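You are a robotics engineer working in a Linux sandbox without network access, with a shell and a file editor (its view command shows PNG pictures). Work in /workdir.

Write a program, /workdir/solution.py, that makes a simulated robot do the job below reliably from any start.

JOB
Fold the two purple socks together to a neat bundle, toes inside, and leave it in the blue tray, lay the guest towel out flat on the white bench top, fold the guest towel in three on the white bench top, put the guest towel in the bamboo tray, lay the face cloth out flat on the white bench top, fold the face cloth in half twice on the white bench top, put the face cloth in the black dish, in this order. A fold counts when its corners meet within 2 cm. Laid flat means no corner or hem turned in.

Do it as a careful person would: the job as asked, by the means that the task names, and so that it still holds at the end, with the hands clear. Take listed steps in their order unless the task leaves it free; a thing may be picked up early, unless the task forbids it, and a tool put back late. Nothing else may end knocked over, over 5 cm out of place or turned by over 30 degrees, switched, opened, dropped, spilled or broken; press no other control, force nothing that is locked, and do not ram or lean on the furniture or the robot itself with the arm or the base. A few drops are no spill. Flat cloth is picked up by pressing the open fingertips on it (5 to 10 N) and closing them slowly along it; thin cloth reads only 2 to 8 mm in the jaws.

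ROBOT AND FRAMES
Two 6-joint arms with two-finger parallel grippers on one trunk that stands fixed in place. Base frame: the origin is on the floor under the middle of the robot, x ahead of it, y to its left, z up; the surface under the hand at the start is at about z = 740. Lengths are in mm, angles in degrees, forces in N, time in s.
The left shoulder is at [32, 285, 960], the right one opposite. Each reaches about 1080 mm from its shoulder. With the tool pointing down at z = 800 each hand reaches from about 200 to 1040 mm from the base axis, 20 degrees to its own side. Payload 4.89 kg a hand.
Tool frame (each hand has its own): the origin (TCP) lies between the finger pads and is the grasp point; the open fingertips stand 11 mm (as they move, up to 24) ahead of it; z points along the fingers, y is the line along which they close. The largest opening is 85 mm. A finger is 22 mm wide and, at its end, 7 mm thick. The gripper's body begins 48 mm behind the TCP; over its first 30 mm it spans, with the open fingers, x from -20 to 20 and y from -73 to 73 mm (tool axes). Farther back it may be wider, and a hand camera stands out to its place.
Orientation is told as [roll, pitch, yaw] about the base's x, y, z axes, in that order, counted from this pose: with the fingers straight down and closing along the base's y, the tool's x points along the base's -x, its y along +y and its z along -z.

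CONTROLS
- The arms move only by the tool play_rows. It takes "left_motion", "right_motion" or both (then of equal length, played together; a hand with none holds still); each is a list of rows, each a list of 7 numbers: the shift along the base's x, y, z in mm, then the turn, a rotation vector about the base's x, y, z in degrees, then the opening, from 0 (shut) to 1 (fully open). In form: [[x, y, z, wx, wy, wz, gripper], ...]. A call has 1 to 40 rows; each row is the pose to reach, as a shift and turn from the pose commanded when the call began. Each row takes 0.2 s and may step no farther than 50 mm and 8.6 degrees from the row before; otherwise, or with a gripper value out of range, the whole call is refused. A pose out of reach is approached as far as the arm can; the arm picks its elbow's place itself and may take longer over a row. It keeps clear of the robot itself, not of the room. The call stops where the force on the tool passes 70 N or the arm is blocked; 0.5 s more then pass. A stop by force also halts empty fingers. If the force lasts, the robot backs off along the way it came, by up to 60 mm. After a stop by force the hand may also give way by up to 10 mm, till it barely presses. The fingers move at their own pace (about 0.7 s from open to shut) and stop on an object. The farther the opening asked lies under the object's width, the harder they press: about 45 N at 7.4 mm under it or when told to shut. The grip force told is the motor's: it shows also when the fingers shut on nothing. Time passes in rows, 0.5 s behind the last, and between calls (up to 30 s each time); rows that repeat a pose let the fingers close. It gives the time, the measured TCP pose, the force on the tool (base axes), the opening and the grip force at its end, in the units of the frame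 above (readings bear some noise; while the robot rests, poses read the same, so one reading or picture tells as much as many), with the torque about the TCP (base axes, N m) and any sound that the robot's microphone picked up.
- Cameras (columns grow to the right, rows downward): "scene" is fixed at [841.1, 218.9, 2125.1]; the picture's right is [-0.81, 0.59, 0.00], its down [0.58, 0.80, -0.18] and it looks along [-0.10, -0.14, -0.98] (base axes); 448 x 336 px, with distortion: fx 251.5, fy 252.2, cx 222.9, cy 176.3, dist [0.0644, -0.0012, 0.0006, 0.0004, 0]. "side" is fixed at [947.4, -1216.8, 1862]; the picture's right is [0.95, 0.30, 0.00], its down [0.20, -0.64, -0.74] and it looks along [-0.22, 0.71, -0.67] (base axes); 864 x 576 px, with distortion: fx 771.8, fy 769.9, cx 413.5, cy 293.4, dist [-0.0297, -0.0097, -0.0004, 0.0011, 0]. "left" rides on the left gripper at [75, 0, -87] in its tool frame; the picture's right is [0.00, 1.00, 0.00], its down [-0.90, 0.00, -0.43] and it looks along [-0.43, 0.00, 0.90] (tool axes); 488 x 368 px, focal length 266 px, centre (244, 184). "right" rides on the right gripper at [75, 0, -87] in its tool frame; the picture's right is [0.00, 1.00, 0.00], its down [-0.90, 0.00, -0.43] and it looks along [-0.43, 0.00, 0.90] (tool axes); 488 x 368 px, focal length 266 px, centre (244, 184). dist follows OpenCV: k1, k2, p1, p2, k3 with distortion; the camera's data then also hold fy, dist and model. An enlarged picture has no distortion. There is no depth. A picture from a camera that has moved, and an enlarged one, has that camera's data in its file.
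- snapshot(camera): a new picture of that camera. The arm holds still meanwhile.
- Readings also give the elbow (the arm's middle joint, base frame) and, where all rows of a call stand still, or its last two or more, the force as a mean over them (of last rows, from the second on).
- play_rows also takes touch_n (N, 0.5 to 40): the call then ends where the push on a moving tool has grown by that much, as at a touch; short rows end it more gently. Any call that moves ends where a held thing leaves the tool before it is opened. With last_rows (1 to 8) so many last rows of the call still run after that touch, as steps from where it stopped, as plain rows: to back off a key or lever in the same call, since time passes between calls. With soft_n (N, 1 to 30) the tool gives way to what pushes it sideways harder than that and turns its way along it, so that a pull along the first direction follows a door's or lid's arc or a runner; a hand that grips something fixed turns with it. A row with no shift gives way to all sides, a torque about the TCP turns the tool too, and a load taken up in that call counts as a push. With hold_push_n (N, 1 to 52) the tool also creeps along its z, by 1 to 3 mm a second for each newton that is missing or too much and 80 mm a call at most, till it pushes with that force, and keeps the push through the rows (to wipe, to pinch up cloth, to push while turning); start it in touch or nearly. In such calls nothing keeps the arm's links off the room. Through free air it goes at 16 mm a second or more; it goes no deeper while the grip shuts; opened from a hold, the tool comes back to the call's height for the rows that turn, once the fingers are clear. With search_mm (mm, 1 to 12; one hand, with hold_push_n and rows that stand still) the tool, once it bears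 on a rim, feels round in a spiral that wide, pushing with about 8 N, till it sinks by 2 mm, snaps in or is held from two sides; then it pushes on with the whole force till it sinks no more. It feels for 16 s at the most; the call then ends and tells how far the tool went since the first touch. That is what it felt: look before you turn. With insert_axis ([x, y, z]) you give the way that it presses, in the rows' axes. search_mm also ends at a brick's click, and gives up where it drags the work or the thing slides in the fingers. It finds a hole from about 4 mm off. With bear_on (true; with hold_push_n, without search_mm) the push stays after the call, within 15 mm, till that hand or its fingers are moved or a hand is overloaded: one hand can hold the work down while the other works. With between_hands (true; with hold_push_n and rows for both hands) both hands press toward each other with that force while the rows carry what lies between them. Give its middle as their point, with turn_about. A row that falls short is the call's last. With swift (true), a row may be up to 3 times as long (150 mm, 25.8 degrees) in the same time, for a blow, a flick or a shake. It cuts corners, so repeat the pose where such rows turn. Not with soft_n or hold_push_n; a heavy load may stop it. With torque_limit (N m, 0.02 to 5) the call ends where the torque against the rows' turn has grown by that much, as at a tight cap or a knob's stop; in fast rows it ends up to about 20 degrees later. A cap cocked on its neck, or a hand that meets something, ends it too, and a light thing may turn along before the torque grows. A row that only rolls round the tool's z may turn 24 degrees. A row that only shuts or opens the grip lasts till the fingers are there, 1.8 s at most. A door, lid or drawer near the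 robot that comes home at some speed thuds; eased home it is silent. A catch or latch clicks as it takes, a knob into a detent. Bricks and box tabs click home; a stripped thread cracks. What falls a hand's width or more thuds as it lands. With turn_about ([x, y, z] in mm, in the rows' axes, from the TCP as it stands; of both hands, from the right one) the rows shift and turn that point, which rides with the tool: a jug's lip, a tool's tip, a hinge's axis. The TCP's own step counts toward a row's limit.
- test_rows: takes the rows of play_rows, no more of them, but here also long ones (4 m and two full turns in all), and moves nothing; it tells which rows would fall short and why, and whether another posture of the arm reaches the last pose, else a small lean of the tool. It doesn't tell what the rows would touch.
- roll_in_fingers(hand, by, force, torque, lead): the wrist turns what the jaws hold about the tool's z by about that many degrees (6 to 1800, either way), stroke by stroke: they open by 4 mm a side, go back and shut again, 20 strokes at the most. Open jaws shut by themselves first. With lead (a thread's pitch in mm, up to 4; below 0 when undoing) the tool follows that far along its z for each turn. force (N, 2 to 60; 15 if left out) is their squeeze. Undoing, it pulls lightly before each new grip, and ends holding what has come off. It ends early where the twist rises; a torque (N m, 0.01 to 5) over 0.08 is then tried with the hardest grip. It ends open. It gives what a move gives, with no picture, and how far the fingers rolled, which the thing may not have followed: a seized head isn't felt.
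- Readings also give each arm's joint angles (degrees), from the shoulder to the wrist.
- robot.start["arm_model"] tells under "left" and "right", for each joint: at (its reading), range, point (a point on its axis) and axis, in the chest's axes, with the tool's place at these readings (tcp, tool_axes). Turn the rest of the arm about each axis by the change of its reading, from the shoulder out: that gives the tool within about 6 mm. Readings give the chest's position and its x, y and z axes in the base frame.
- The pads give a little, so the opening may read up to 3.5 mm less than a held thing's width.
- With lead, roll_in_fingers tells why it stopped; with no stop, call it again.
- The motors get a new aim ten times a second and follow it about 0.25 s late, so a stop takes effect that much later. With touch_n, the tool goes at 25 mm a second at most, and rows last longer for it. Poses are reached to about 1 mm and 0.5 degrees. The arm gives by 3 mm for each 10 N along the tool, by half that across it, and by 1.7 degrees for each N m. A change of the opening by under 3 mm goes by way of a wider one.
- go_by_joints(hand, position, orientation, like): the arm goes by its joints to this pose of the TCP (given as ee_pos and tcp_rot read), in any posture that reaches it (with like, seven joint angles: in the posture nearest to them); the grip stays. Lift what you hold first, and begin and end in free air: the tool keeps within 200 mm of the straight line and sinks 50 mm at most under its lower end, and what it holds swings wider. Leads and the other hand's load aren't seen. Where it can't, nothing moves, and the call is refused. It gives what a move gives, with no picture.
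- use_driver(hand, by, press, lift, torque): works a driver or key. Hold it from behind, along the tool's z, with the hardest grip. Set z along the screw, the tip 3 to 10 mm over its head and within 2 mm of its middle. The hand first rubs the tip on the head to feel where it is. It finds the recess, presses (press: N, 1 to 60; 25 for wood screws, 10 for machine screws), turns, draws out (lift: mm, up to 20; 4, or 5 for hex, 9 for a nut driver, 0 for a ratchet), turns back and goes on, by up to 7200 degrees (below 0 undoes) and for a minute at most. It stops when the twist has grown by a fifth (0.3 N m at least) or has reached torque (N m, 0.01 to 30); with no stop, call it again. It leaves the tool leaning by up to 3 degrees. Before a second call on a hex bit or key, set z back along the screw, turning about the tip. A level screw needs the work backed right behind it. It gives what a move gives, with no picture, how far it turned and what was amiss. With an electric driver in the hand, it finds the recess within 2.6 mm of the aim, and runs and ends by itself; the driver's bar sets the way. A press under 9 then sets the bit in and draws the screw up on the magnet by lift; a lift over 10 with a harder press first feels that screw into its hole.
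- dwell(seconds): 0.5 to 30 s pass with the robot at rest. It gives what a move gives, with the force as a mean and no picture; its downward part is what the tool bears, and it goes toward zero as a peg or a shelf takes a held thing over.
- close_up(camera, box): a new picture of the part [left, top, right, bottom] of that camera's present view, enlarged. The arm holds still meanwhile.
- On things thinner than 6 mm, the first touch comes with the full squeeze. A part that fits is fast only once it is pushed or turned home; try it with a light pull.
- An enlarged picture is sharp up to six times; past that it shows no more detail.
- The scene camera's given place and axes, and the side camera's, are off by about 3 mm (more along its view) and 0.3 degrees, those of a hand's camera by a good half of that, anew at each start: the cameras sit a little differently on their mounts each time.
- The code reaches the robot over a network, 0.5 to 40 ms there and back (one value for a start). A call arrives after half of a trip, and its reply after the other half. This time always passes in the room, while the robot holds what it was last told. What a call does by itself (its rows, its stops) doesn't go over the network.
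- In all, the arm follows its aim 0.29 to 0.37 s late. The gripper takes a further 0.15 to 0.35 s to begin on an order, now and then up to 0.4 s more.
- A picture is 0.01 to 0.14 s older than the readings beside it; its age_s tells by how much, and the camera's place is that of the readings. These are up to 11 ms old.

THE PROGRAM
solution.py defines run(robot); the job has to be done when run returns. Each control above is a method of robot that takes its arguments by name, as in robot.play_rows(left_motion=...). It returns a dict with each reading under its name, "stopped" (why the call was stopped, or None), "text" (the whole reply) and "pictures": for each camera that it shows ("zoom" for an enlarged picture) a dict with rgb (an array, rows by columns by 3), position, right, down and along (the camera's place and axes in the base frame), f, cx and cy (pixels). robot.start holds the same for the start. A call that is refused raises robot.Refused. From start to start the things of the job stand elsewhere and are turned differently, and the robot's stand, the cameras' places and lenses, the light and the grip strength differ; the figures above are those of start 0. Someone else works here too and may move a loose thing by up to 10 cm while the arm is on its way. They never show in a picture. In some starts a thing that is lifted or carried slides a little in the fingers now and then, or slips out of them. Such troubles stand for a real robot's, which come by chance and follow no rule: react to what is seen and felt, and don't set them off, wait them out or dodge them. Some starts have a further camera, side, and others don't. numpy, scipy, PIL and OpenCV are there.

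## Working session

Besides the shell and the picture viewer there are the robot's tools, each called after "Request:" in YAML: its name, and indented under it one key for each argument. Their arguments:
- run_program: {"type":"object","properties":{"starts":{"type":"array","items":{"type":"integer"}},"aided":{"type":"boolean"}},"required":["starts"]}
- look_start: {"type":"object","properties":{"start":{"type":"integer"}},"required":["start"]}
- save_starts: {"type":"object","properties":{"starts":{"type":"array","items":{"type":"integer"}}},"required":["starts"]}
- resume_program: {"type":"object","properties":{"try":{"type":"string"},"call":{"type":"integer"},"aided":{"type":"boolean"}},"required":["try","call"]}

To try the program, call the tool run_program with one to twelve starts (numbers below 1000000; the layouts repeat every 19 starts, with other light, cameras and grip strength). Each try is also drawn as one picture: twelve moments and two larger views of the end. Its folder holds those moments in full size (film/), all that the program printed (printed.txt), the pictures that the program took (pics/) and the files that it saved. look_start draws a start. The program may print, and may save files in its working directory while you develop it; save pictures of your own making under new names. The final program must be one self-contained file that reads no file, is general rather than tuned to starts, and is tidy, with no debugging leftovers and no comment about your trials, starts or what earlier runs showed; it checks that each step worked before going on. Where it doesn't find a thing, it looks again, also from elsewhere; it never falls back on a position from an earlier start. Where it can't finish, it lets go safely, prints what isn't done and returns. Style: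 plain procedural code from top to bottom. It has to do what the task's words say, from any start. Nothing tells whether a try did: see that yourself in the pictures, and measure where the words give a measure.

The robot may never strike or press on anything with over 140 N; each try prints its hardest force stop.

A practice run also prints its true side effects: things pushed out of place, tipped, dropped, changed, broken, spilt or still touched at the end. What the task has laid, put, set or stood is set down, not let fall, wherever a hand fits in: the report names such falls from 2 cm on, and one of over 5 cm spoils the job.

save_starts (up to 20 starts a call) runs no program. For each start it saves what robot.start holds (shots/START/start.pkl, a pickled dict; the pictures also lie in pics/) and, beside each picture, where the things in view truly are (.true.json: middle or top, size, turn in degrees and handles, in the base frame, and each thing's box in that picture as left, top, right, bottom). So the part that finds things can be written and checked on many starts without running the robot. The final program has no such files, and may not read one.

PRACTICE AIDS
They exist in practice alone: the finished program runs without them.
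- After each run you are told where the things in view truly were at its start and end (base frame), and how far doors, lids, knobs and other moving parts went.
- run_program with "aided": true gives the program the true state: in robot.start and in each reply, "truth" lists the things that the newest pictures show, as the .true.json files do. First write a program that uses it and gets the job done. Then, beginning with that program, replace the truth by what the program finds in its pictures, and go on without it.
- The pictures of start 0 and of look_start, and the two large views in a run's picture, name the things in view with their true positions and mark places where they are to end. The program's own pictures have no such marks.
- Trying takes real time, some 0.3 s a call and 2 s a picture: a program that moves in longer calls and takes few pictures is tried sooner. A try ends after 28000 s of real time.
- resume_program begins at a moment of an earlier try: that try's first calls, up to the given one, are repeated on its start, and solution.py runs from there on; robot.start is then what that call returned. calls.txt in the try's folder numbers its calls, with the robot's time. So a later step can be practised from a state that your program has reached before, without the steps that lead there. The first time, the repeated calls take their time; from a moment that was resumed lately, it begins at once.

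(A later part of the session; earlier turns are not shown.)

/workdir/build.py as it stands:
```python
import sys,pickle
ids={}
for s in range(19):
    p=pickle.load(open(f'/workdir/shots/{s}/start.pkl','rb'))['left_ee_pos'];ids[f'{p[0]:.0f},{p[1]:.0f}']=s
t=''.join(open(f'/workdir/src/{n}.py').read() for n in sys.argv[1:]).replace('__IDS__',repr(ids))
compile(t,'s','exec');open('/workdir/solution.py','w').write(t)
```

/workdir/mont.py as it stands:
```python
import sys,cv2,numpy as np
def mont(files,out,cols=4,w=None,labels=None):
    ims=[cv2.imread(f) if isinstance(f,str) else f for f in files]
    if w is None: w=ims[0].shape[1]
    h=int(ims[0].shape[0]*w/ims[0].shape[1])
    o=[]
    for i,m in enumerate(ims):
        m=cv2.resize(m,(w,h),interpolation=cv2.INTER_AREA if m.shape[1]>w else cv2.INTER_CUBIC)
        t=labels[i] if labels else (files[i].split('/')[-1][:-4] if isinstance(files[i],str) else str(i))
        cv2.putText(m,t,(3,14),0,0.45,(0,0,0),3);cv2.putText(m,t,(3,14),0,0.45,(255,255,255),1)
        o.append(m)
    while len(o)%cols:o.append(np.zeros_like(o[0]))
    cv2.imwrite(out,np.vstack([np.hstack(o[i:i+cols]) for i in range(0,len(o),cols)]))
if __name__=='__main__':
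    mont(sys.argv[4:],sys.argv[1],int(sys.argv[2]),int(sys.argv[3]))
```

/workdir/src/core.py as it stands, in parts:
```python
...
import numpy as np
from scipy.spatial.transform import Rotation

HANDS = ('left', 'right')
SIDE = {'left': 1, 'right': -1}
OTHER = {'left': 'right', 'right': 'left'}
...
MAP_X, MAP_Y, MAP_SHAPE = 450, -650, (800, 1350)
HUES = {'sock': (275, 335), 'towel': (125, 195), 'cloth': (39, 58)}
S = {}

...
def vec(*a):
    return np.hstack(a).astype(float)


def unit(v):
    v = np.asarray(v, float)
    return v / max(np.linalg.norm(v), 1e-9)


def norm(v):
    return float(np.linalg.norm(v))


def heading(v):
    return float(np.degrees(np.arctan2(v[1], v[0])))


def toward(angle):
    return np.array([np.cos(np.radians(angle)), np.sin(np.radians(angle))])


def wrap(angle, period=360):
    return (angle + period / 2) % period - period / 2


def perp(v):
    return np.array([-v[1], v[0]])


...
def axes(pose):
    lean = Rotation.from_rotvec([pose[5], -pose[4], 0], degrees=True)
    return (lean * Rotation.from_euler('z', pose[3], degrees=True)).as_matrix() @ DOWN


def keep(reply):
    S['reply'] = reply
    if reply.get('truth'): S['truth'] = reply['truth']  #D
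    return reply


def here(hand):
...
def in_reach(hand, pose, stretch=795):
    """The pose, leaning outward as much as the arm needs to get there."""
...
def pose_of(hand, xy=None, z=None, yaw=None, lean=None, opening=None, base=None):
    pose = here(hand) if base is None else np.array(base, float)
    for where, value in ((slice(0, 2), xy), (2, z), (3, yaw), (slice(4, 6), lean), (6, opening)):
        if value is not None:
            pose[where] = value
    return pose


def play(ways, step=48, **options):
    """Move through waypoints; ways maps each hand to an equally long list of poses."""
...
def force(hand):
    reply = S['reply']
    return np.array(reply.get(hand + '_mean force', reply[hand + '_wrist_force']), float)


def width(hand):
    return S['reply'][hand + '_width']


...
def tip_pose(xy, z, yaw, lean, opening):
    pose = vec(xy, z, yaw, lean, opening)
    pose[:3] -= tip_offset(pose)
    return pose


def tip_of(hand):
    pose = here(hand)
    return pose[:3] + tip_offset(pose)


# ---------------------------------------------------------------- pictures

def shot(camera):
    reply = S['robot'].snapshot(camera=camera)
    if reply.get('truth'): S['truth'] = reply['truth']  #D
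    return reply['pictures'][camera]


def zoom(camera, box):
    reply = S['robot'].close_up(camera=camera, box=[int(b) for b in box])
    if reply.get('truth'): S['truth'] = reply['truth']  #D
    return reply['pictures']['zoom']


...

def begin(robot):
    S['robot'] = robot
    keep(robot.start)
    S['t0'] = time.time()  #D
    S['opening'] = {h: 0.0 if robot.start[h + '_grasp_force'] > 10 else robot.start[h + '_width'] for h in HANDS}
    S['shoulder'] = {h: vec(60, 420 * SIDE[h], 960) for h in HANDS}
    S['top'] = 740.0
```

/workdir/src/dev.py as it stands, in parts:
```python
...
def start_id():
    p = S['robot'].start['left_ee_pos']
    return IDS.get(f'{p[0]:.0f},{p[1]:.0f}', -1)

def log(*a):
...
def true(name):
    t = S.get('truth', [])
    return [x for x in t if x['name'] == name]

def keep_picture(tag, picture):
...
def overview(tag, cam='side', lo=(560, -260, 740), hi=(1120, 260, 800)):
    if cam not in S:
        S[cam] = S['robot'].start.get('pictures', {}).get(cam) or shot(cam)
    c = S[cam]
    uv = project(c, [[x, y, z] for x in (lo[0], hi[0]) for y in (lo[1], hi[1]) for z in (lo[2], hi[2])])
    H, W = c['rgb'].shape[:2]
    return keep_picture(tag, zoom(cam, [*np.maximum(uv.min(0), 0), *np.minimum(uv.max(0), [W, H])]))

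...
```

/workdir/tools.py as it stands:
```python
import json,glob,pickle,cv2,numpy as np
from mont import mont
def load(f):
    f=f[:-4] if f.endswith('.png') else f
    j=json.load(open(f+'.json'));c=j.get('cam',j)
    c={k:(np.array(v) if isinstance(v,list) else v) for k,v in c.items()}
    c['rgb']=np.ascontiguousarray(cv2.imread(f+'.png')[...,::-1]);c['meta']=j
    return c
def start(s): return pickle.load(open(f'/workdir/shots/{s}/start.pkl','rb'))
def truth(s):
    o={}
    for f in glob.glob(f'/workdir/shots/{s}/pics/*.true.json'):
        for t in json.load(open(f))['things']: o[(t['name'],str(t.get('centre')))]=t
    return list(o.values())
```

```bash
cd /workdir; python3 - <<'E'
t=open('src/core.py').read()
i=t.index('# ---------------------------------------------------------------- pictures')
t=t[:i]
t=t.replace("HUES = {'sock': (275, 335), 'towel': (125, 195), 'cloth': (39, 58)}\n","""# Hue range and least saturation, after white balance on the bench top.
COLOURS = {'sock': (255, 325, 0.17), 'towel': (150, 200, 0.2), 'cloth': (37.5, 60, 0.35),
           'blue tray': (203, 235, 0.35), 'bamboo tray': (24, 38, 0.35), 'basket': (12, 37, 0.22)}
SIZES = {'towel': (300, 500), 'cloth': (300, 300)}
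""")
t+='''def begin(robot):
    S['robot'] = robot
    keep(robot.start)
    S['t0'] = time.time()  #D
    S['opening'] = {h: 0.0 if robot.start[h + '_grasp_force'] > 10 else robot.start[h + '_width'] for h in HANDS}
    S['shoulder'] = {h: vec(60, 420 * SIDE[h], 960) for h in HANDS}
    S['top'] = 740.0
    S['white'] = {}


'''
open('src/core.py','w').write(t)
E
cat > src/see.py <<'E'
# ---------------------------------------------------------------- pictures

def project(picture, points):
    d = np.asarray(points, float) - picture['position']
    depth = np.maximum(d @ picture['along'], 1e-3)
    x, y = np.clip(d @ picture['right'] / depth, -9, 9), np.clip(d @ picture['down'] / depth, -9, 9)
    return np.stack([picture['cx'] + picture['f'] * x, picture['cy'] + picture['f'] * y], -1) - 0.5


def balance(picture, hand):
    """Scale a picture's colours so that the bench top is white."""
    rgb = picture['rgb'].astype(np.float32)
    if hand not in S['white']:
        pixels = rgb.reshape(-1, 3)
        grey = pixels.min(1)
        S['white'][hand] = np.median(pixels[grey > np.percentile(grey, 88)], 0)
    picture['image'] = rgb / S['white'][hand]
    return picture


def photo(hand, low=None, high=None, tag='p'):
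    """A picture of the hand's camera: the whole view, or enlarged to the box between two points."""
    if low is None:
        reply = S['robot'].snapshot(camera=hand)
        picture = reply['pictures'][hand]
    else:
        pose = here(hand)
        frame = axes(pose)
        camera = {'position': pose[:3] + frame @ [75, 0, -87], 'right': frame[:, 1], 'down': frame @ [-0.903, 0, -0.43],
                  'along': frame @ [-0.43, 0, 0.903], 'f': 266, 'cx': 244, 'cy': 184}
        uv = project(camera, [[x, y, z] for x in (low[0], high[0]) for y in (low[1], high[1]) for z in (low[2], high[2])])
        full = np.array([488, 368])
        size = full * np.clip(np.max(np.ptp(uv, axis=0) / full), 0.2, 1)
        corner = np.clip((uv.min(0) + uv.max(0) - size) / 2, 0, full - size)
        reply = S['robot'].close_up(camera=hand, box=[int(v) for v in (*corner, *(corner + size))])
        picture = reply['pictures']['zoom']
    if reply.get('truth'): S['truth'] = reply['truth']  #D
    keep_picture(tag, dict(picture, white=S['white'].get(hand, np.zeros(3))))  #D
    return balance(dict(picture), hand)


def top_view(picture, height=2):
    """The picture as a map of a level plane: one pixel a mm, rows along x, columns along y."""
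    plane = np.array([[0, 1, MAP_X], [1, 0, MAP_Y], [0, 0, S['top'] + height]], float)
    plane[:, 2] -= picture['position']
    lens = np.array([[picture['f'], 0, picture['cx'] - 0.5], [0, picture['f'], picture['cy'] - 0.5], [0, 0, 1]])
    warp = lens @ np.array([picture['right'], picture['down'], picture['along']]) @ plane
    view = cv2.warpPerspective(picture['image'], warp, MAP_SHAPE[::-1], flags=cv2.INTER_LINEAR | cv2.WARP_INVERSE_MAP)
    rows, columns = np.ogrid[:MAP_SHAPE[0], :MAP_SHAPE[1]]
    view[warp[2, 0] * columns + warp[2, 1] * rows + warp[2, 2] <= 0] = 0
    return view


def colour_mask(image, kind, least=None):
    hsv = cv2.cvtColor(cv2.GaussianBlur(image, (0, 0), 0.8), cv2.COLOR_RGB2HSV)
    low, high, saturation = COLOURS[kind]
    return (hsv[..., 0] > low) & (hsv[..., 0] < high) & (hsv[..., 1] > (least or saturation)) & (hsv[..., 2] > 0.09)


def disc(radius):
    return cv2.getStructuringElement(cv2.MORPH_ELLIPSE, (2 * radius + 1,) * 2)


def blobs(mask, least=300):
    """The connected parts of a mask, without specks and holes, largest first."""
    mask = cv2.morphologyEx(mask.astype(np.uint8), cv2.MORPH_CLOSE, disc(1))
    mask = cv2.morphologyEx(mask, cv2.MORPH_OPEN, disc(1))
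    contours = cv2.findContours(mask, cv2.RETR_EXTERNAL, cv2.CHAIN_APPROX_NONE)[0]
    contours = sorted((c for c in contours if cv2.contourArea(c) >= least), key=cv2.contourArea, reverse=True)
    return [cv2.drawContours(np.zeros_like(mask), [c], 0, 1, -1).astype(bool) for c in contours]


def points_of(mask):
    return np.argwhere(mask) + vec(MAP_X, MAP_Y)


def cells(points):
    index = np.clip(np.round(np.asarray(points) - [MAP_X, MAP_Y]).astype(int), 0, np.array(MAP_SHAPE) - 1)
    return index[..., 0], index[..., 1]


def outline(mask):
    """The mask's border as points 1 mm apart, running anticlockwise."""
    contour = max(cv2.findContours(mask.astype(np.uint8), cv2.RETR_EXTERNAL, cv2.CHAIN_APPROX_NONE)[0], key=len)
    line = gaussian_filter1d(contour[:, 0, ::-1] + vec(MAP_X, MAP_Y), 1.5, axis=0, mode='wrap')
    if np.sum(line[:, 0] * np.roll(line[:, 1], -1) - line[:, 1] * np.roll(line[:, 0], -1)) < 0:
        line = line[::-1]
    line = np.vstack([line, line[:1]])
    run = vec(0, np.cumsum(np.linalg.norm(np.diff(line, axis=0), axis=1)))
    return np.stack([np.interp(np.arange(int(run[-1])), run, line[:, k]) for k in (0, 1)], 1)


def turning(line, span=20):
    """By how many degrees the outline turns outward at each point."""
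    before, after = line - np.roll(line, span, 0), np.roll(line, -span, 0) - line
    return wrap(np.degrees(np.arctan2(after[:, 1], after[:, 0]) - np.arctan2(before[:, 1], before[:, 0])))


def inward_at(line, index, span=28):
    chord = line[(index + span) % len(line)] - line[index - span]
    return unit(perp(chord))


def sharpest_near(line, index, reach=12):
    near = np.arange(index - reach, index + reach + 1) % len(line)
    return int(near[np.argmax(turning(line, 10)[near])])


def box_of(mask):
    """Middle, side lengths (along x, along y) and small turn of the rectangle round a mask."""
    middle, size, angle = cv2.minAreaRect(outline(mask).astype(np.float32))
    if abs(wrap(angle, 180)) > 45:
        size = size[::-1]
    return {'middle': vec(middle), 'size': vec(size), 'turn': wrap(angle, 90)}


def view_pose(hand, xy, height):
    """A pose from which the hand's camera looks down on a point."""
    xy = vec(min(xy[0] + 60 - 0.3 * height, 860), xy[1])
    return in_reach(hand, vec(xy, S['top'] + height, 0, 0, 0, 85))


def see(hand, xy, radius, height=2, tag='see'):
    radius = np.broadcast_to(radius, 2)
    picture = photo(hand, vec(xy - radius, S['top']), vec(xy + radius, S['top'] + 20), tag)
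    return top_view(picture, height)


E
sed -i 's/^from scipy.spatial.transform import Rotation/from scipy.ndimage import gaussian_filter1d\nfrom scipy.spatial.transform import Rotation/' src/core.py
python3 - <<'E'
t=open('/workdir/src/dev.py').read()
t=t.replace("or shot(cam)","or S['robot'].snapshot(camera=cam)['pictures'][cam]").replace("zoom(cam, [*np.maximum(uv.min(0), 0), *np.minimum(uv.max(0), [W, H])]))","S['robot'].close_up(camera=cam, box=[int(v) for v in (*np.maximum(uv.min(0), 0), *np.minimum(uv.max(0), [W, H]))])['pictures']['zoom'])")
t+='''
def dump_socks():
    for s in sorted(true('purple sock'), key=lambda s: s['centre'][0]):
        c = np.array(s['corners']); ends = c[np.argsort(-c[:, 1])[:2]].mean(0); m = np.array(s['centre'])
        p = (ends + unit(m - ends) * 50)[:2]
        pinch({'left': (p, 0)})
        play({'left': [in_reach('left', q) for q in (vec(p, 1000, 0, 0, 0, 0), vec(716, 520, 1130, 0, 0, 25, 0), vec(716, 520, 830, 0, 0, 25, 0), vec(716, 520, 830, 0, 0, 25, 50), vec(750, 300, 900, 0, 0, 0, 50))]})

'''
open('/workdir/src/dev.py','w').write(t)
E
cat > src/grip.py <<'E'
# ---------------------------------------------------------------- gripping cloth

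def raised(pose, by):
    return pose + vec(0, 0, by, 0, 0, 0, 0)


def rest_pose(hand):
    return vec(640, 290 * SIDE[hand], S['top'] + 260, 0, 0, 0, 85)


def pinch(goals, opening=36, height=2, press=2.3):
    """Press the open fingertips on the cloth and close them; goals maps each hand to (xy, yaw)."""
    poses = {}
    for hand, (xy, yaw) in goals.items():
        lean = np.zeros(2)
        for _ in range(3):
            lean = in_reach(hand, tip_pose(xy, S['top'] + height + 20, yaw, lean, opening), 803)[4:6]
        poses[hand] = tip_pose(xy, S['top'] + height, yaw, lean, opening)
    play({h: [in_reach(h, raised(p, 70), 803), raised(p, 7)] for h, p in poses.items()})
    ways = {}
    for hand, pose in poses.items():
        play({hand: [raised(pose, -height - 8)]}, step=6, touch_n=3)
        now, tip = here(hand), tip_of(hand)
        log('touch', hand, tip, force(hand)[2])  #D
        z = tip[2] - press + 0.3 * (force(hand)[2] - 2)
        ways[hand] = [tip_pose(tip[:2], z + 0.01 * k, now[3], now[4:6], opening * part)
                      for k, part in enumerate((1, 0.75, 0.5, 0.25, 0, 0, 0))]
    play(ways)
    for h in poses: log('pinch', h, here(h), force(h)[2], 'w', width(h))  #D
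    return all(holds(h) for h in goals)


def holds(hand):
    return S['opening'][hand] == 0 and width(hand) > 1.2


def corner_grip(hand, tip, inward, opening=36):
    """Place and yaw for pinching a corner so that its tip ends between the jaws."""
    return tip + inward * (opening / 2 - 2), float(np.clip(wrap(heading(inward) + 90 * SIDE[hand]), -165, 165))


def let_go(hands, opening=36, rise=60):
    ways = {}
    for hand in hands:
        pose = pose_of(hand, opening=opening)
        ways[hand] = [pose, raised(pose, 0.1), raised(pose, 0.2), raised(pose, 0.3), in_reach(hand, raised(pose, rise), 803)]
    play(ways)


E
cat > src/flat.py <<'E'
# ---------------------------------------------------------------- laying a cloth out flat

def take_from_basket(kind):
    hand, basket = 'right', S['basket']
    play({hand: [view_pose(hand, basket['middle'], 300)], 'left': [rest_pose('left')]})
    view = see(hand, basket['middle'], 190, 25, 'basket')
    mine = blobs(colour_mask(view, kind), 2000)[0]
    others = np.zeros_like(mine)
    for other in SIZES:
        if other != kind:
            others |= colour_mask(view, other, 0.45)
    free = cv2.distanceTransform((~others).astype(np.uint8), cv2.DIST_L2, 5)
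    line = outline(mine)
    along = toward(basket['turn'])
    inside = np.min(basket['size'] / 2 - np.abs((line - basket['middle']) @ np.array([along, perp(along)]).T), axis=1)
    score = np.minimum(turning(line), 100) - 3 * np.maximum(0, 60 - inside) - 3 * np.maximum(0, 40 - free[cells(line)])
    index = int(np.argmax(score))
    xy = line[index] + inward_at(line, index) * 20
    yaw = wrap(heading(inward_at(line, index)) + 90, 180)
    log('basket grip', xy, yaw)  #D
    play({hand: [in_reach(hand, vec(xy, S['top'] + 150, yaw, 0, 0, 36))]})
    return pinch({hand: (xy, yaw)}, height=25)


def hang(hand, kind):
    """Lift the cloth till it hangs free over the bench; how far it hangs below the fingertips."""
    side, watcher = SIDE[hand], OTHER[hand]
    middle, top = S['middle'], S['top']
    high = top + norm(SIZES[kind]) + 35
    now = here(hand)
    spot = vec(middle[0], middle[1] + side * 50)
    watch = vec(middle[0] - 110, middle[1] - side * 260, top + 230, 70 * side, 10, 30 * side, 85)
    play({hand: [in_reach(hand, pose_of(hand, z=max(now[2], top + 330))),
                 in_reach(hand, vec(spot, high, 0, 25, -side * 30, 0))],
          watcher: [rest_pose(watcher), watch]})
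    keep(S['robot'].dwell(seconds=0.5))
    picture = photo(watcher, tag='hang')
    grip = tip_of(hand)
    drops = np.arange(0, grip[2] - top, 4.0)
    across = vec(perp(unit(grip[:2] - picture['position'][:2])), 0)
    grid = grip + np.multiply.outer(drops, [0, 0, -1])[:, None] + np.multiply.outer(np.arange(-140, 141, 4.0), across)
    uv = project(picture, grid).astype(np.float32)
    sheet = cv2.remap(picture['image'], uv[..., 0], uv[..., 1], cv2.INTER_LINEAR)
    parts = blobs(colour_mask(sheet, kind, 0.56 if kind == 'cloth' else 0.3), 25)
    if not parts:
        return 0
    return float(drops[np.nonzero(parts[0].any(1))[0].max()])


def trail_tip(hand, kind, length):
    """Lower the hanging cloth so that its lowest corner trails on the bench; that corner's outline."""
    side, watcher = SIDE[hand], OTHER[hand]
    middle, top = S['middle'], S['top']
    lean = vec(15, -side * 30)
    way = [in_reach(hand, tip_pose(middle + [0, side * y], top + max(length + z, 40), 0, lean, 0))
           for y, z in ((-110, 25), (-20, -45), (150, -145))]
    spot = middle + [0, -side * 50]
    play({hand: way, watcher: [rest_pose(watcher)] * 2 + [view_pose(watcher, spot + [0, -side * 70], 200)]}, step=[48, 32, 32])
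    view = see(watcher, spot, 170, 4, 'tip')
    parts = blobs(colour_mask(view, kind), 1000)
    if not parts:
        return None
    line = outline(parts[0])
    away = line - tip_of(hand)[:2]
    far = np.linalg.norm(away, axis=1) * (away[:, 1] * side < -30)
    return line, sharpest_near(line, int(np.argmax(far)))


def spread(kind, length):
    """Both hands hold the cloth far apart: pull it out between them and trail it on the bench."""
    middle, top = S['middle'], S['top']
    drop = 0.85 * SIZES[kind][0]
    half = length / 2 - 25

    def pose(hand, x, half, z):
        return in_reach(hand, vec(middle[0] + x, middle[1] + SIDE[hand] * half, top + z, 0, 0, -SIDE[hand] * 15, 0))

    play({h: [in_reach(h, pose_of(h, z=max(here(h)[2], top + 200))), pose(h, -110, half, drop + 70)] for h in HANDS}, step=40)
    stretch(50)
    half = (here('left')[1] - here('right')[1]) / 2
    overview('span', 'side', hi=(900, 260, 1100))  #D
    play({h: [pose(h, -110, half, drop + 35), pose(h, -20, half, drop - 45), pose(h, 150, half, 100)] for h in HANDS}, step=32)


def stretch(most):
    """Pull the hands apart till the cloth between them is taut; the distance between the grips."""
    ways = {h: [here(h) + vec(0, SIDE[h] * most / 2, 0, 0, 0, 0, 0)] for h in HANDS}
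    taut = not play(ways, step=4, touch_n=2.5)
    log('stretch', taut, norm(tip_of('left') - tip_of('right')), force('left'), force('right'), width('left'), width('right'))  #D
    return norm(tip_of('left') - tip_of('right')) if taut else None


def take_neighbour(keeper, kind):
    """One hand keeps its corner of the spread cloth, the other takes the next corner along the short hem."""
    hand = OTHER[keeper]
    held, far_end = tip_of(keeper)[:2], tip_of(hand)[:2]
    along = unit(far_end - held)
    down = in_reach(hand, tip_pose(vec(far_end[0], S['middle'][1] + SIDE[hand] * 150), S['top'] + 30, 0, (0, 0), 0))
    play({hand: [pose_of(hand, xy=down[:2]), down]}, step=40)
    let_go([hand], 50, 100)
    guess = held + along * 170 - [230, 0]
    play({hand: [view_pose(hand, guess + [0, SIDE[hand] * 40], 270)]})
    view = see(hand, guess + [50, 0], 230, 4, 'apex')
    line = outline(blobs(colour_mask(view, kind), 1000)[0])
    run, out = (line - held) @ along, np.abs((line - held) @ perp(along))
    out[(run > 265) | (line[:, 0] > held[0])] = 0
    index = sharpest_near(line, int(np.argmax(out)))
    log('apex', line[index], norm(line[index] - held), turning(line)[index])  #D
    return pinch({hand: corner_grip(hand, line[index], inward_at(line, index))})


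def lay_down(kind):
    """Both hands hold the ends of a short hem: let the cloth hang, then draw it onto the bench."""
    wide, long = SIZES[kind]
    top, front, y = S['top'], S['front'], S['middle'][1]

    def pose(hand, x, half, z, stretch=795):
        lean = np.zeros(2)
        for _ in range(3):
            lean = in_reach(hand, tip_pose(vec(x, y + SIDE[hand] * half), top + z, -45 * SIDE[hand], lean, 0), stretch)[4:6]
        return tip_pose(vec(x, y + SIDE[hand] * half), top + z, -45 * SIDE[hand], lean, 0)

    half = wide / 2 - 45
    play({h: [in_reach(h, pose_of(h, z=top + 250)), pose(h, front + 40, half, long + 20), pose(h, front - 60, half, long + 20)]
          for h in HANDS}, step=40)
    span = stretch(110)
    overview('hold', 'side', lo=(480, -260, 740), hi=(900, 260, 1300))  #D
    if span is None:
        return False
    half = span / 2 - 3
    end = front + long
    play({h: [pose(h, front - 60, half, 200), pose(h, front + 120, half, 90), pose(h, end - 60, half, 30, 808), pose(h, end, half, 6, 808)]
          for h in HANDS}, step=[45, 35, 35, 20])
    log('laid', tip_of('left'), tip_of('right'), here('left'))  #D
    overview('laid')  #D
    let_go(HANDS)
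    return True


def unfold(kind):
    hand = 'right'
    diagonal = norm(SIZES[kind])
    for turn in range(4):
        length = hang(hand, kind)
        log('length', length, diagonal)  #D
        line, index = trail_tip(hand, kind, length)
        other = OTHER[hand]
        cornered = length > diagonal - 70
        if cornered and kind == 'cloth':
            axis = unit(line[index] - tip_of(hand)[:2])
            index = max(((index + k) % len(line) for k in (-80, 80)), key=lambda i: abs((line[i] - line[index]) @ perp(axis)))
            length -= 55
        log('tip', line[index], turning(line)[index])  #D
        pinch({other: corner_grip(other, line[index], inward_at(line, index))})
        if cornered:
            spread(kind, length)
            take_neighbour(hand, kind)
            return lay_down(kind)
        let_go([hand], 60, 30)
        hand = other


E
cat > src/e2.py <<'E'
def survey():
    S['middle'] = vec(760, 10); S['front'] = 583
    play({'left': [vec(680, 150, 1050, 0, 0, 0, 85)], 'right': [vec(720, -280, 1050, 0, 0, 0, 85)]})
    photo('left', tag='survey')
    S['basket'] = box_of(blobs(colour_mask(top_view(photo('right', tag='survey'), 65), 'basket') & (np.arange(MAP_SHAPE[0])[:, None] + MAP_X > 590))[0])
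    log(S['basket'], S['white'])

def run(robot):
    begin(robot)
    kind = ['towel', 'cloth'][start_id() % 2]
    survey()
    dump_socks()
    take_from_basket(kind)
    unfold(kind)
    play({'left': [vec(600, 10, 1200, 0, 0, 0, 85)], 'right': [rest_pose('right')]})
    see('left', vec(850, 10), (290, 220), tag='flat')
    log(true('guest towel' if kind == 'towel' else 'face cloth'))
E
python3 build.py core see grip flat dev e2; python3 - <<'E'
from tools import *
exec(open('solution.py').read())
S['top']=740
for s in (0,2,7,16):
    d=start(s);S['white']={}
    p=balance(dict(d['pictures']['right']),'right');v=top_view(p,65)
    print(S['white'],box_of(blobs(colour_mask(v,'basket')&(np.arange(800)[:,None]+MAP_X>590))[0]),[t['centre'] for t in truth(s) if 'basket' in t['name']])
E
```

```text
{'right': array([179., 166., 144.], dtype=float32)} {'middle': array([ 802.27233887, -346.50231934]), 'size': array([412.54467773, 344.99536133]), 'turn': 0.0} [[771.0, -367.0, 772.0]]
{'right': array([176., 162., 136.], dtype=float32)} {'middle': array([ 786.43395996, -406.99319458]), 'size': array([346.31539917, 342.74822998]), 'turn': 1.27455472946167} [[790.0, -389.0, 772.0]]
{'right': array([175., 196., 187.], dtype=float32)} {'middle': array([ 879.09246826, -375.38449097]), 'size': array([372.63626099, 321.81463623]), 'turn': -7.276420593261719} []
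{'right': array([198., 178., 153.], dtype=float32)} {'middle': array([ 809.00195312, -445.        ]), 'size': array([435.99609375, 410.        ]), 'turn': 0.0} [[881.0, -392.0, 772.0]]
```

```bash
cd /workdir; python3 - <<'E'
t=open('src/e2.py').read()
i=t.index("    S['basket'] = box_of");j=t.index("    log(S['basket']")
t=t[:i]+"""    photo('right', tag='survey')
    play({'left': [vec(700, 400, 1050, 0, 0, 15, 85)], 'right': [vec(780, -380, 1050, 0, 0, 0, 85)]})
    photo('left', tag='trays'); photo('right', tag='basket')
    b = true('brown laundry basket')[0]
    S['basket'] = {'middle': vec(b['centre'][:2]), 'size': vec(335, 300), 'turn': b['yaw'] + 90}
    play({'right': [vec(640, -40, 1150, 0, 0, 0, 85)]})
    see('right', vec(800, 0), 240, tag='socks')
    play({'right': [rest_pose('right')]})
"""+t[j:]
open('src/e2.py','w').write(t)
E
python3 build.py core see grip flat dev e2
```

```text
(no output)
```

Request:
run_program:
  starts: [0,3,6,7,8,11,13,16]
  aided: true

```text
start 0: the program crashed; ended at 80 s after 28 calls; force stops 0; side effects: none; picture: runs/005_start0/film.png
truly, at the start (base frame, mm): sock tray top [716.0, 524.0, 745.0], turned -87.0 degrees; purple sock middle [669.0, -16.0, 742.0]; purple sock middle [927.0, -29.0, 742.0]; guest towel middle [737.0, -423.0, 777.0]; white bench top top [938.0, 33.0, 740.0], turned -90.0 degrees; bath tray top [941.0, 442.0, 745.0], turned -89.0 degrees; face cloth middle [854.0, -410.0, 767.0]; cloth dish top [708.0, 313.0, 745.0], turned -90.0 degrees; brown laundry basket middle [771.0, -367.0, 772.0], turned -90.0 degrees; black dish middle [708.0, 313.0, 751.0], turned -90.0 degrees
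truly, at the end (base frame, mm): sock tray top [716.0, 524.0, 745.0], turned -87.0 degrees; purple sock middle [735.0, 531.0, 757.0]; purple sock middle [696.0, 516.0, 775.0]; guest towel middle [738.0, -419.0, 774.0]; white bench top top [938.0, 33.0, 740.0], turned -90.0 degrees; bath tray top [941.0, 442.0, 745.0], turned -89.0 degrees; face cloth middle [854.0, -410.0, 767.0]; cloth dish top [708.0, 313.0, 745.0], turned -90.0 degrees; black dish middle [708.0, 313.0, 751.0], turned -90.0 degrees; brown laundry basket middle [771.0, -367.0, 772.0], turned -90.0 degrees; bamboo tray middle [941.0, 442.0, 753.0], turned -89.0 degrees; blue tray middle [716.0, 524.0, 756.0], turned -87.0 degrees
truly, parts that move: room door lever turns from 0 (shut) to 40 (open) degrees: -0 at the start, -0 to -0 on the way, -0 at the end
Traceback (most recent call last):
  File "solution.py", line 591, in run
    unfold(kind)
    ~~~~~~^^^^^^
  File "solution.py", line 506, in unfold
    line, index = trail_tip(hand, kind, length)
    ^^^^^^^^^^^
TypeError: cannot unpack non-iterable NoneType object

start 3: the program ran to its end; ended at 127 s after 61 calls; force stops 0; side effects: none; picture: runs/005_start3/film.png
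truly, at the start (base frame, mm): sock tray top [698.0, 516.0, 745.0], turned -89.0 degrees; purple sock middle [717.0, -13.0, 742.0]; purple sock middle [878.0, -21.0, 743.0]; guest towel middle [808.0, -447.0, 777.0]; white bench top top [938.0, 33.0, 740.0], turned -90.0 degrees; bath tray top [937.0, 427.0, 745.0], turned -87.0 degrees; face cloth middle [925.0, -433.0, 767.0]; cloth dish top [708.0, 313.0, 745.0], turned -90.0 degrees; black dish middle [708.0, 313.0, 751.0], turned -90.0 degrees; brown laundry basket middle [842.0, -391.0, 772.0], turned -90.0 degrees
truly, at the end (base frame, mm): sock tray top [698.0, 516.0, 745.0], turned -89.0 degrees; purple sock middle [729.0, 527.0, 762.0]; purple sock middle [696.0, 523.0, 779.0]; guest towel middle [809.0, -447.0, 777.0]; white bench top top [938.0, 33.0, 740.0], turned -90.0 degrees; bath tray top [937.0, 427.0, 745.0], turned -87.0 degrees; face cloth middle [769.0, 53.0, 748.0]; cloth dish top [708.0, 313.0, 745.0], turned -90.0 degrees; brown laundry basket middle [842.0, -391.0, 772.0], turned -90.0 degrees
truly, parts that move: room door lever turns from 0 (shut) to 40 (open) degrees: -0 at the start, -0 to -0 on the way, -0 at the end

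start 6: the program crashed; ended at 70 s after 28 calls; force stops 0; side effects: none; picture: runs/005_start6/film.png
truly, at the start (base frame, mm): sock tray top [705.0, 520.0, 745.0], turned -89.0 degrees; purple sock middle [878.0, -24.0, 742.0]; purple sock middle [668.0, 25.0, 742.0]; guest towel middle [769.0, -444.0, 777.0]; white bench top top [938.0, 33.0, 740.0], turned -90.0 degrees; bath tray top [932.0, 420.0, 745.0], turned -86.0 degrees; face cloth middle [885.0, -430.0, 767.0]; cloth dish top [708.0, 313.0, 745.0], turned -90.0 degrees; black dish middle [708.0, 313.0, 751.0], turned -90.0 degrees; brown laundry basket middle [803.0, -387.0, 772.0], turned -90.0 degrees
truly, at the end (base frame, mm): sock tray top [705.0, 520.0, 745.0], turned -89.0 degrees; purple sock middle [695.0, 528.0, 776.0]; purple sock middle [697.0, 518.0, 754.0]; guest towel middle [770.0, -439.0, 774.0]; white bench top top [938.0, 33.0, 740.0], turned -90.0 degrees; bath tray top [932.0, 420.0, 745.0], turned -86.0 degrees; face cloth middle [885.0, -430.0, 767.0]; cloth dish top [708.0, 313.0, 745.0], turned -90.0 degrees; black dish middle [708.0, 313.0, 751.0], turned -90.0 degrees; bamboo tray middle [932.0, 420.0, 753.0], turned -86.0 degrees; brown laundry basket middle [803.0, -387.0, 772.0], turned -90.0 degrees; blue tray middle [705.0, 520.0, 756.0], turned -89.0 degrees
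truly, parts that move: room door lever turns from 0 (shut) to 40 (open) degrees: -0 at the start, -0 to -0 on the way, -0 at the end
Traceback (most recent call last):
  File "solution.py", line 591, in run
    unfold(kind)
    ~~~~~~^^^^^^
  File "solution.py", line 506, in unfold
    line, index = trail_tip(hand, kind, length)
    ^^^^^^^^^^^
TypeError: cannot unpack non-iterable NoneType object

start 7: the program ran to its end; ended at 142 s after 65 calls; force stops 0; side effects: none; picture: runs/005_start7/film.png
truly, at the start (base frame, mm): sock tray top [694.0, 521.0, 745.0], turned -85.0 degrees; purple sock middle [880.0, 8.0, 742.0]; purple sock middle [717.0, 1.0, 743.0]; guest towel middle [854.0, -418.0, 777.0]; white bench top top [938.0, 33.0, 740.0], turned -90.0 degrees; bath tray top [950.0, 431.0, 745.0], turned -97.0 degrees; face cloth middle [972.0, -418.0, 767.0]; cloth dish top [708.0, 313.0, 745.0], turned -90.0 degrees; black dish middle [708.0, 313.0, 751.0], turned -90.0 degrees
truly, at the end (base frame, mm): sock tray top [694.0, 521.0, 745.0], turned -85.0 degrees; purple sock middle [728.0, 528.0, 786.0]; purple sock middle [713.0, 520.0, 759.0]; guest towel middle [854.0, -418.0, 777.0]; white bench top top [938.0, 33.0, 740.0], turned -90.0 degrees; bath tray top [950.0, 431.0, 745.0], turned -97.0 degrees; face cloth middle [726.0, 62.0, 758.0]; cloth dish top [708.0, 313.0, 745.0], turned -90.0 degrees; brown laundry basket middle [895.0, -366.0, 772.0], turned -97.0 degrees
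truly, parts that move: room door lever turns from 0 (shut) to 40 (open) degrees: -0 at the start, -0 to -0 on the way, -0 at the end

start 8: the program ran to its end; ended at 148 s after 61 calls; force stops 0; side effects: none; picture: runs/005_start8/film.png
truly, at the start (base frame, mm): sock tray top [738.0, 518.0, 745.0], turned -91.0 degrees; purple sock middle [928.0, -20.0, 742.0]; purple sock middle [717.0, 12.0, 742.0]; guest towel middle [826.0, -438.0, 777.0]; white bench top top [938.0, 33.0, 740.0], turned -90.0 degrees; bath tray top [951.0, 413.0, 745.0], turned -91.0 degrees; face cloth middle [944.0, -435.0, 767.0]; cloth dish top [708.0, 313.0, 745.0], turned -90.0 degrees; black dish middle [708.0, 313.0, 751.0], turned -90.0 degrees; brown laundry basket middle [865.0, -385.0, 772.0], turned -95.0 degrees
truly, at the end (base frame, mm): sock tray top [738.0, 518.0, 745.0], turned -91.0 degrees; purple sock middle [709.0, 529.0, 777.0]; purple sock middle [702.0, 527.0, 756.0]; guest towel middle [760.0, -87.0, 755.0]; white bench top top [938.0, 33.0, 740.0], turned -90.0 degrees; bath tray top [951.0, 413.0, 745.0], turned -91.0 degrees; face cloth middle [930.0, -419.0, 766.0]; cloth dish top [708.0, 313.0, 745.0], turned -90.0 degrees; brown laundry basket middle [845.0, -372.0, 772.0], turned -90.0 degrees
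truly, parts that move: room door lever turns from 0 (shut) to 40 (open) degrees: -0 at the start, -0 to -0 on the way, -0 at the end

start 11: the program ran to its end; ended at 141 s after 61 calls; force stops 0; side effects: none; picture: runs/005_start11/film.png
truly, at the start (base frame, mm): sock tray top [717.0, 513.0, 745.0], turned -91.0 degrees; purple sock middle [928.0, 5.0, 743.0]; purple sock middle [669.0, -10.0, 742.0]; guest towel middle [772.0, -436.0, 777.0]; white bench top top [938.0, 33.0, 740.0], turned -90.0 degrees; bath tray top [937.0, 405.0, 745.0], turned -86.0 degrees; face cloth middle [889.0, -429.0, 767.0]; cloth dish top [708.0, 313.0, 745.0], turned -90.0 degrees; black dish middle [708.0, 313.0, 751.0], turned -90.0 degrees; brown laundry basket middle [809.0, -382.0, 772.0], turned -93.0 degrees
truly, at the end (base frame, mm): sock tray top [717.0, 513.0, 745.0], turned -91.0 degrees; purple sock middle [719.0, 529.0, 788.0]; purple sock middle [718.0, 520.0, 759.0]; guest towel middle [772.0, -436.0, 777.0]; white bench top top [938.0, 33.0, 740.0], turned -90.0 degrees; bath tray top [937.0, 405.0, 745.0], turned -86.0 degrees; face cloth middle [735.0, 97.0, 749.0]; cloth dish top [708.0, 313.0, 745.0], turned -90.0 degrees; brown laundry basket middle [809.0, -382.0, 772.0], turned -93.0 degrees
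truly, parts that move: room door lever turns from 0 (shut) to 40 (open) degrees: -0 at the start, -0 to -0 on the way, -0 at the end

start 13: the program ran to its end; ended at 164 s after 75 calls; force stops 1, the hardest at 70 N; side effects: face cloth on the floor; picture: runs/005_start13/film.png
truly, at the start (base frame, mm): sock tray top [689.0, 521.0, 745.0], turned -87.0 degrees; purple sock middle [717.0, -1.0, 742.0]; purple sock middle [928.0, 8.0, 742.0]; guest towel middle [782.0, -427.0, 777.0]; white bench top top [938.0, 33.0, 740.0], turned -90.0 degrees; bath tray top [931.0, 439.0, 745.0], turned -93.0 degrees; face cloth middle [899.0, -416.0, 767.0]; cloth dish top [708.0, 313.0, 745.0], turned -90.0 degrees; brown laundry basket middle [818.0, -371.0, 772.0], turned -92.0 degrees; black dish middle [708.0, 313.0, 751.0], turned -90.0 degrees; blue tray middle [689.0, 521.0, 756.0], turned -87.0 degrees
truly, at the end (base frame, mm): sock tray top [689.0, 521.0, 745.0], turned -87.0 degrees; purple sock middle [696.0, 530.0, 758.0]; purple sock middle [721.0, 529.0, 783.0]; guest towel middle [779.0, -437.0, 775.0]; white bench top top [938.0, 33.0, 740.0], turned -90.0 degrees; bath tray top [931.0, 439.0, 745.0], turned -93.0 degrees; face cloth middle [517.0, -174.0, 17.0]; cloth dish top [708.0, 313.0, 745.0], turned -90.0 degrees; brown laundry basket middle [815.0, -390.0, 772.0], turned -98.0 degrees
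truly, parts that move: room door lever turns from 0 (shut) to 40 (open) degrees: -0 at the start, -0 to -0 on the way, -0 at the end

start 16: the program crashed; ended at 69 s after 28 calls; force stops 0; side effects: none; picture: runs/005_start16/film.png
truly, at the start (base frame, mm): sock tray top [722.0, 517.0, 745.0], turned -86.0 degrees; purple sock middle [927.0, 9.0, 742.0]; purple sock middle [718.0, -11.0, 742.0]; guest towel middle [846.0, -448.0, 777.0]; white bench top top [938.0, 33.0, 740.0], turned -90.0 degrees; bath tray top [947.0, 400.0, 745.0], turned -88.0 degrees; face cloth middle [963.0, -436.0, 767.0]; cloth dish top [708.0, 313.0, 745.0], turned -90.0 degrees; black dish middle [708.0, 313.0, 751.0], turned -90.0 degrees; brown laundry basket middle [881.0, -392.0, 772.0], turned -91.0 degrees
truly, at the end (base frame, mm): sock tray top [722.0, 517.0, 745.0], turned -86.0 degrees; purple sock middle [698.0, 535.0, 776.0]; purple sock middle [725.0, 533.0, 757.0]; guest towel middle [849.0, -442.0, 773.0]; white bench top top [938.0, 33.0, 740.0], turned -90.0 degrees; bath tray top [947.0, 400.0, 745.0], turned -88.0 degrees; face cloth middle [963.0, -436.0, 766.0]; cloth dish top [708.0, 313.0, 745.0], turned -90.0 degrees; black dish middle [708.0, 313.0, 751.0], turned -90.0 degrees; bamboo tray middle [947.0, 400.0, 753.0], turned -88.0 degrees; brown laundry basket middle [881.0, -392.0, 772.0], turned -91.0 degrees; blue tray middle [722.0, 517.0, 756.0], turned -86.0 degrees
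truly, parts that move: room door lever turns from 0 (shut) to 40 (open) degrees: -0 at the start, -0 to -0 on the way, -0 at the end
Traceback (most recent call last):
  File "solution.py", line 591, in run
    unfold(kind)
    ~~~~~~^^^^^^
  File "solution.py", line 506, in unfold
    line, index = trail_tip(hand, kind, length)
    ^^^^^^^^^^^
TypeError: cannot unpack non-iterable NoneType object
```

```bash
cd /workdir; for s in 0 3 6 7 8 11 13 16; do echo == $s; grep -v -E "touch|pinch" runs/005_start$s/log.txt | tail -n +2 | cut -c1-220; done
```

```text
== 0
47s/243: basket grip [706.4, -337.9] 12.8
75s/395: length 476.0 583.1
== 3
39s/211: basket grip [869.3, -317.9] 77.2
53s/290: length 304.0 424.3
58s/316: tip [774.1, 58.9] 59.6
71s/391: length 312.0 424.3
77s/421: tip [786.9, -48.4] 78.5
92s/507: length 324.0 424.3
96s/543: tip [806.0, 96.4] 76.8
110s/630: length 344.0 424.3
116s/660: tip [785.8, -61.6] 76.3
127s/716: [{name: face cloth, centre: [769.0, 53.0, 748.0], corners: [[750.0, -131.0, 743.0], [876.0, 111.0, 743.0], [774.0, 220.0, 743.0], [667.0, -13.0, 748.0]], top_z: 763.0}]
== 6
42s/216: basket grip [736.9, -360.9] 13.2
64s/356: length 472.0 583.1
== 7
42s/230: basket grip [933.2, -300.3] 70.1
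56s/310: length 288.0 424.3
62s/340: tip [639.7, 12.9] 57.0
77s/432: length 288.0 424.3
82s/460: tip [770.6, -37.3] 81.2
96s/543: length 356.0 424.3
101s/570: tip [840.2, 66.0] 28.4
114s/662: stretch False 288.8 [-0.2, 0.1, 0.1] [-1.3, 0.0, -0.4] 5.2 2.1
124s/738: apex [766.3, 22.4] 213.1 77.5
135s/810:    STOP stopped in row 12 (right hand): the held thing left the tool; the commanded pose is now the measured one
139s/821: stretch False 297.7 [-0.6, -0.4, -0.2] [-1.1, -0.7, 0.1] 3.6 0.0
142s/838: [{name: face cloth, centre: [726.0, 62.0, 758.0], corners: [[712.0, -37.0, 749.0], [809.0, 69.0, 743.0], [759.0, 153.0, 745.0], [644.0, 49.0, 744.0]], top_z: 795.0}]
== 8
43s/320: basket grip [802.4, -354.9] 9.3
56s/396: length 420.0 583.1
61s/427: tip [705.2, 88.1] 87.5
74s/540: length 440.0 583.1
79s/574: tip [739.1, -102.3] 32.8
93s/666: length 440.0 583.1
98s/684: tip [730.1, 90.5] 72.8
113s/755:    STOP stopped in row 3 (left hand): the held thing left the tool; the commanded pose is now the measured one
114s/758: length 32.0 583.1
118s/771: tip [822.4, -226.1] 58.4
148s/839: [{name: guest towel, centre: [760.0, -87.0, 755.0], corners: [[821.0, -212.0, 743.0], [852.0, 37.0, 751.0], [731.0, 100.0, 747.0], [686.0, -196.0, 754.0]], top_z: 804.0}]
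== 11
38s/221: basket grip [842.0, -310.8] 73.6
53s/296: length 312.0 424.3
59s/324: tip [639.8, 12.1] 79.1
80s/448: length 280.0 424.3
85s/478: tip [652.2, -27.9] 74.0
104s/609: length 316.0 424.3
109s/633: tip [793.8, 49.4] 79.4
124s/709: length 332.0 424.3
129s/733: tip [711.7, -36.1] 64.8
141s/780: [{name: face cloth, centre: [735.0, 97.0, 749.0], corners: [[707.0, -62.0, 752.0], [808.0, -1.0, 743.0], [760.0, 212.0, 751.0], [648.0, 199.0, 743.0]], top_z: 796.0}]
== 13
37s/235: basket grip [851.8, -300.0] 76.2
54s/326: length 300.0 424.3
59s/351: tip [744.5, 50.3] 78.9
77s/431: length 0 424.3
82s/441: tip [730.2, -221.4] 67.5
84s/450:    STOP stopped in row 7 (right hand): the force on the tool passed its limit at 70 N (the readings are from after the stop); the commanded pose is now the measured one
92s/497:    STOP stopped in row 3 (right hand): the held thing left the tool; the commanded pose is now the measured one
93s/503: length 80.0 424.3
98s/518: tip [747.1, 65.6] 75.8
116s/616: length 432.0 424.3
121s/633: tip [809.5, -202.0] 39.1
132s/686: stretch False 365.3 [-0.4, -0.1, 0.1] [0.2, 0.6, -0.9] 0.0 4.4
141s/739: apex [884.5, -72.0] 265.9 33.5
161s/812: stretch False 319.3 [0.2, -0.4, -0.3] [-1.1, 0.2, -0.1] 0.0 6.0
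164s/823: [{name: face cloth, centre: [517.0, -174.0, 17.0], corners: [[517.0, -278.0, 3.0], [620.0, -185.0, 17.0], [551.0, -41.0, 5.0], [444.0, -137.0, 12.0]], top_z: 58.0}]
== 16
40s/290: basket grip [816.7, -365.7] 12.6
63s/430: length 464.0 583.1
```

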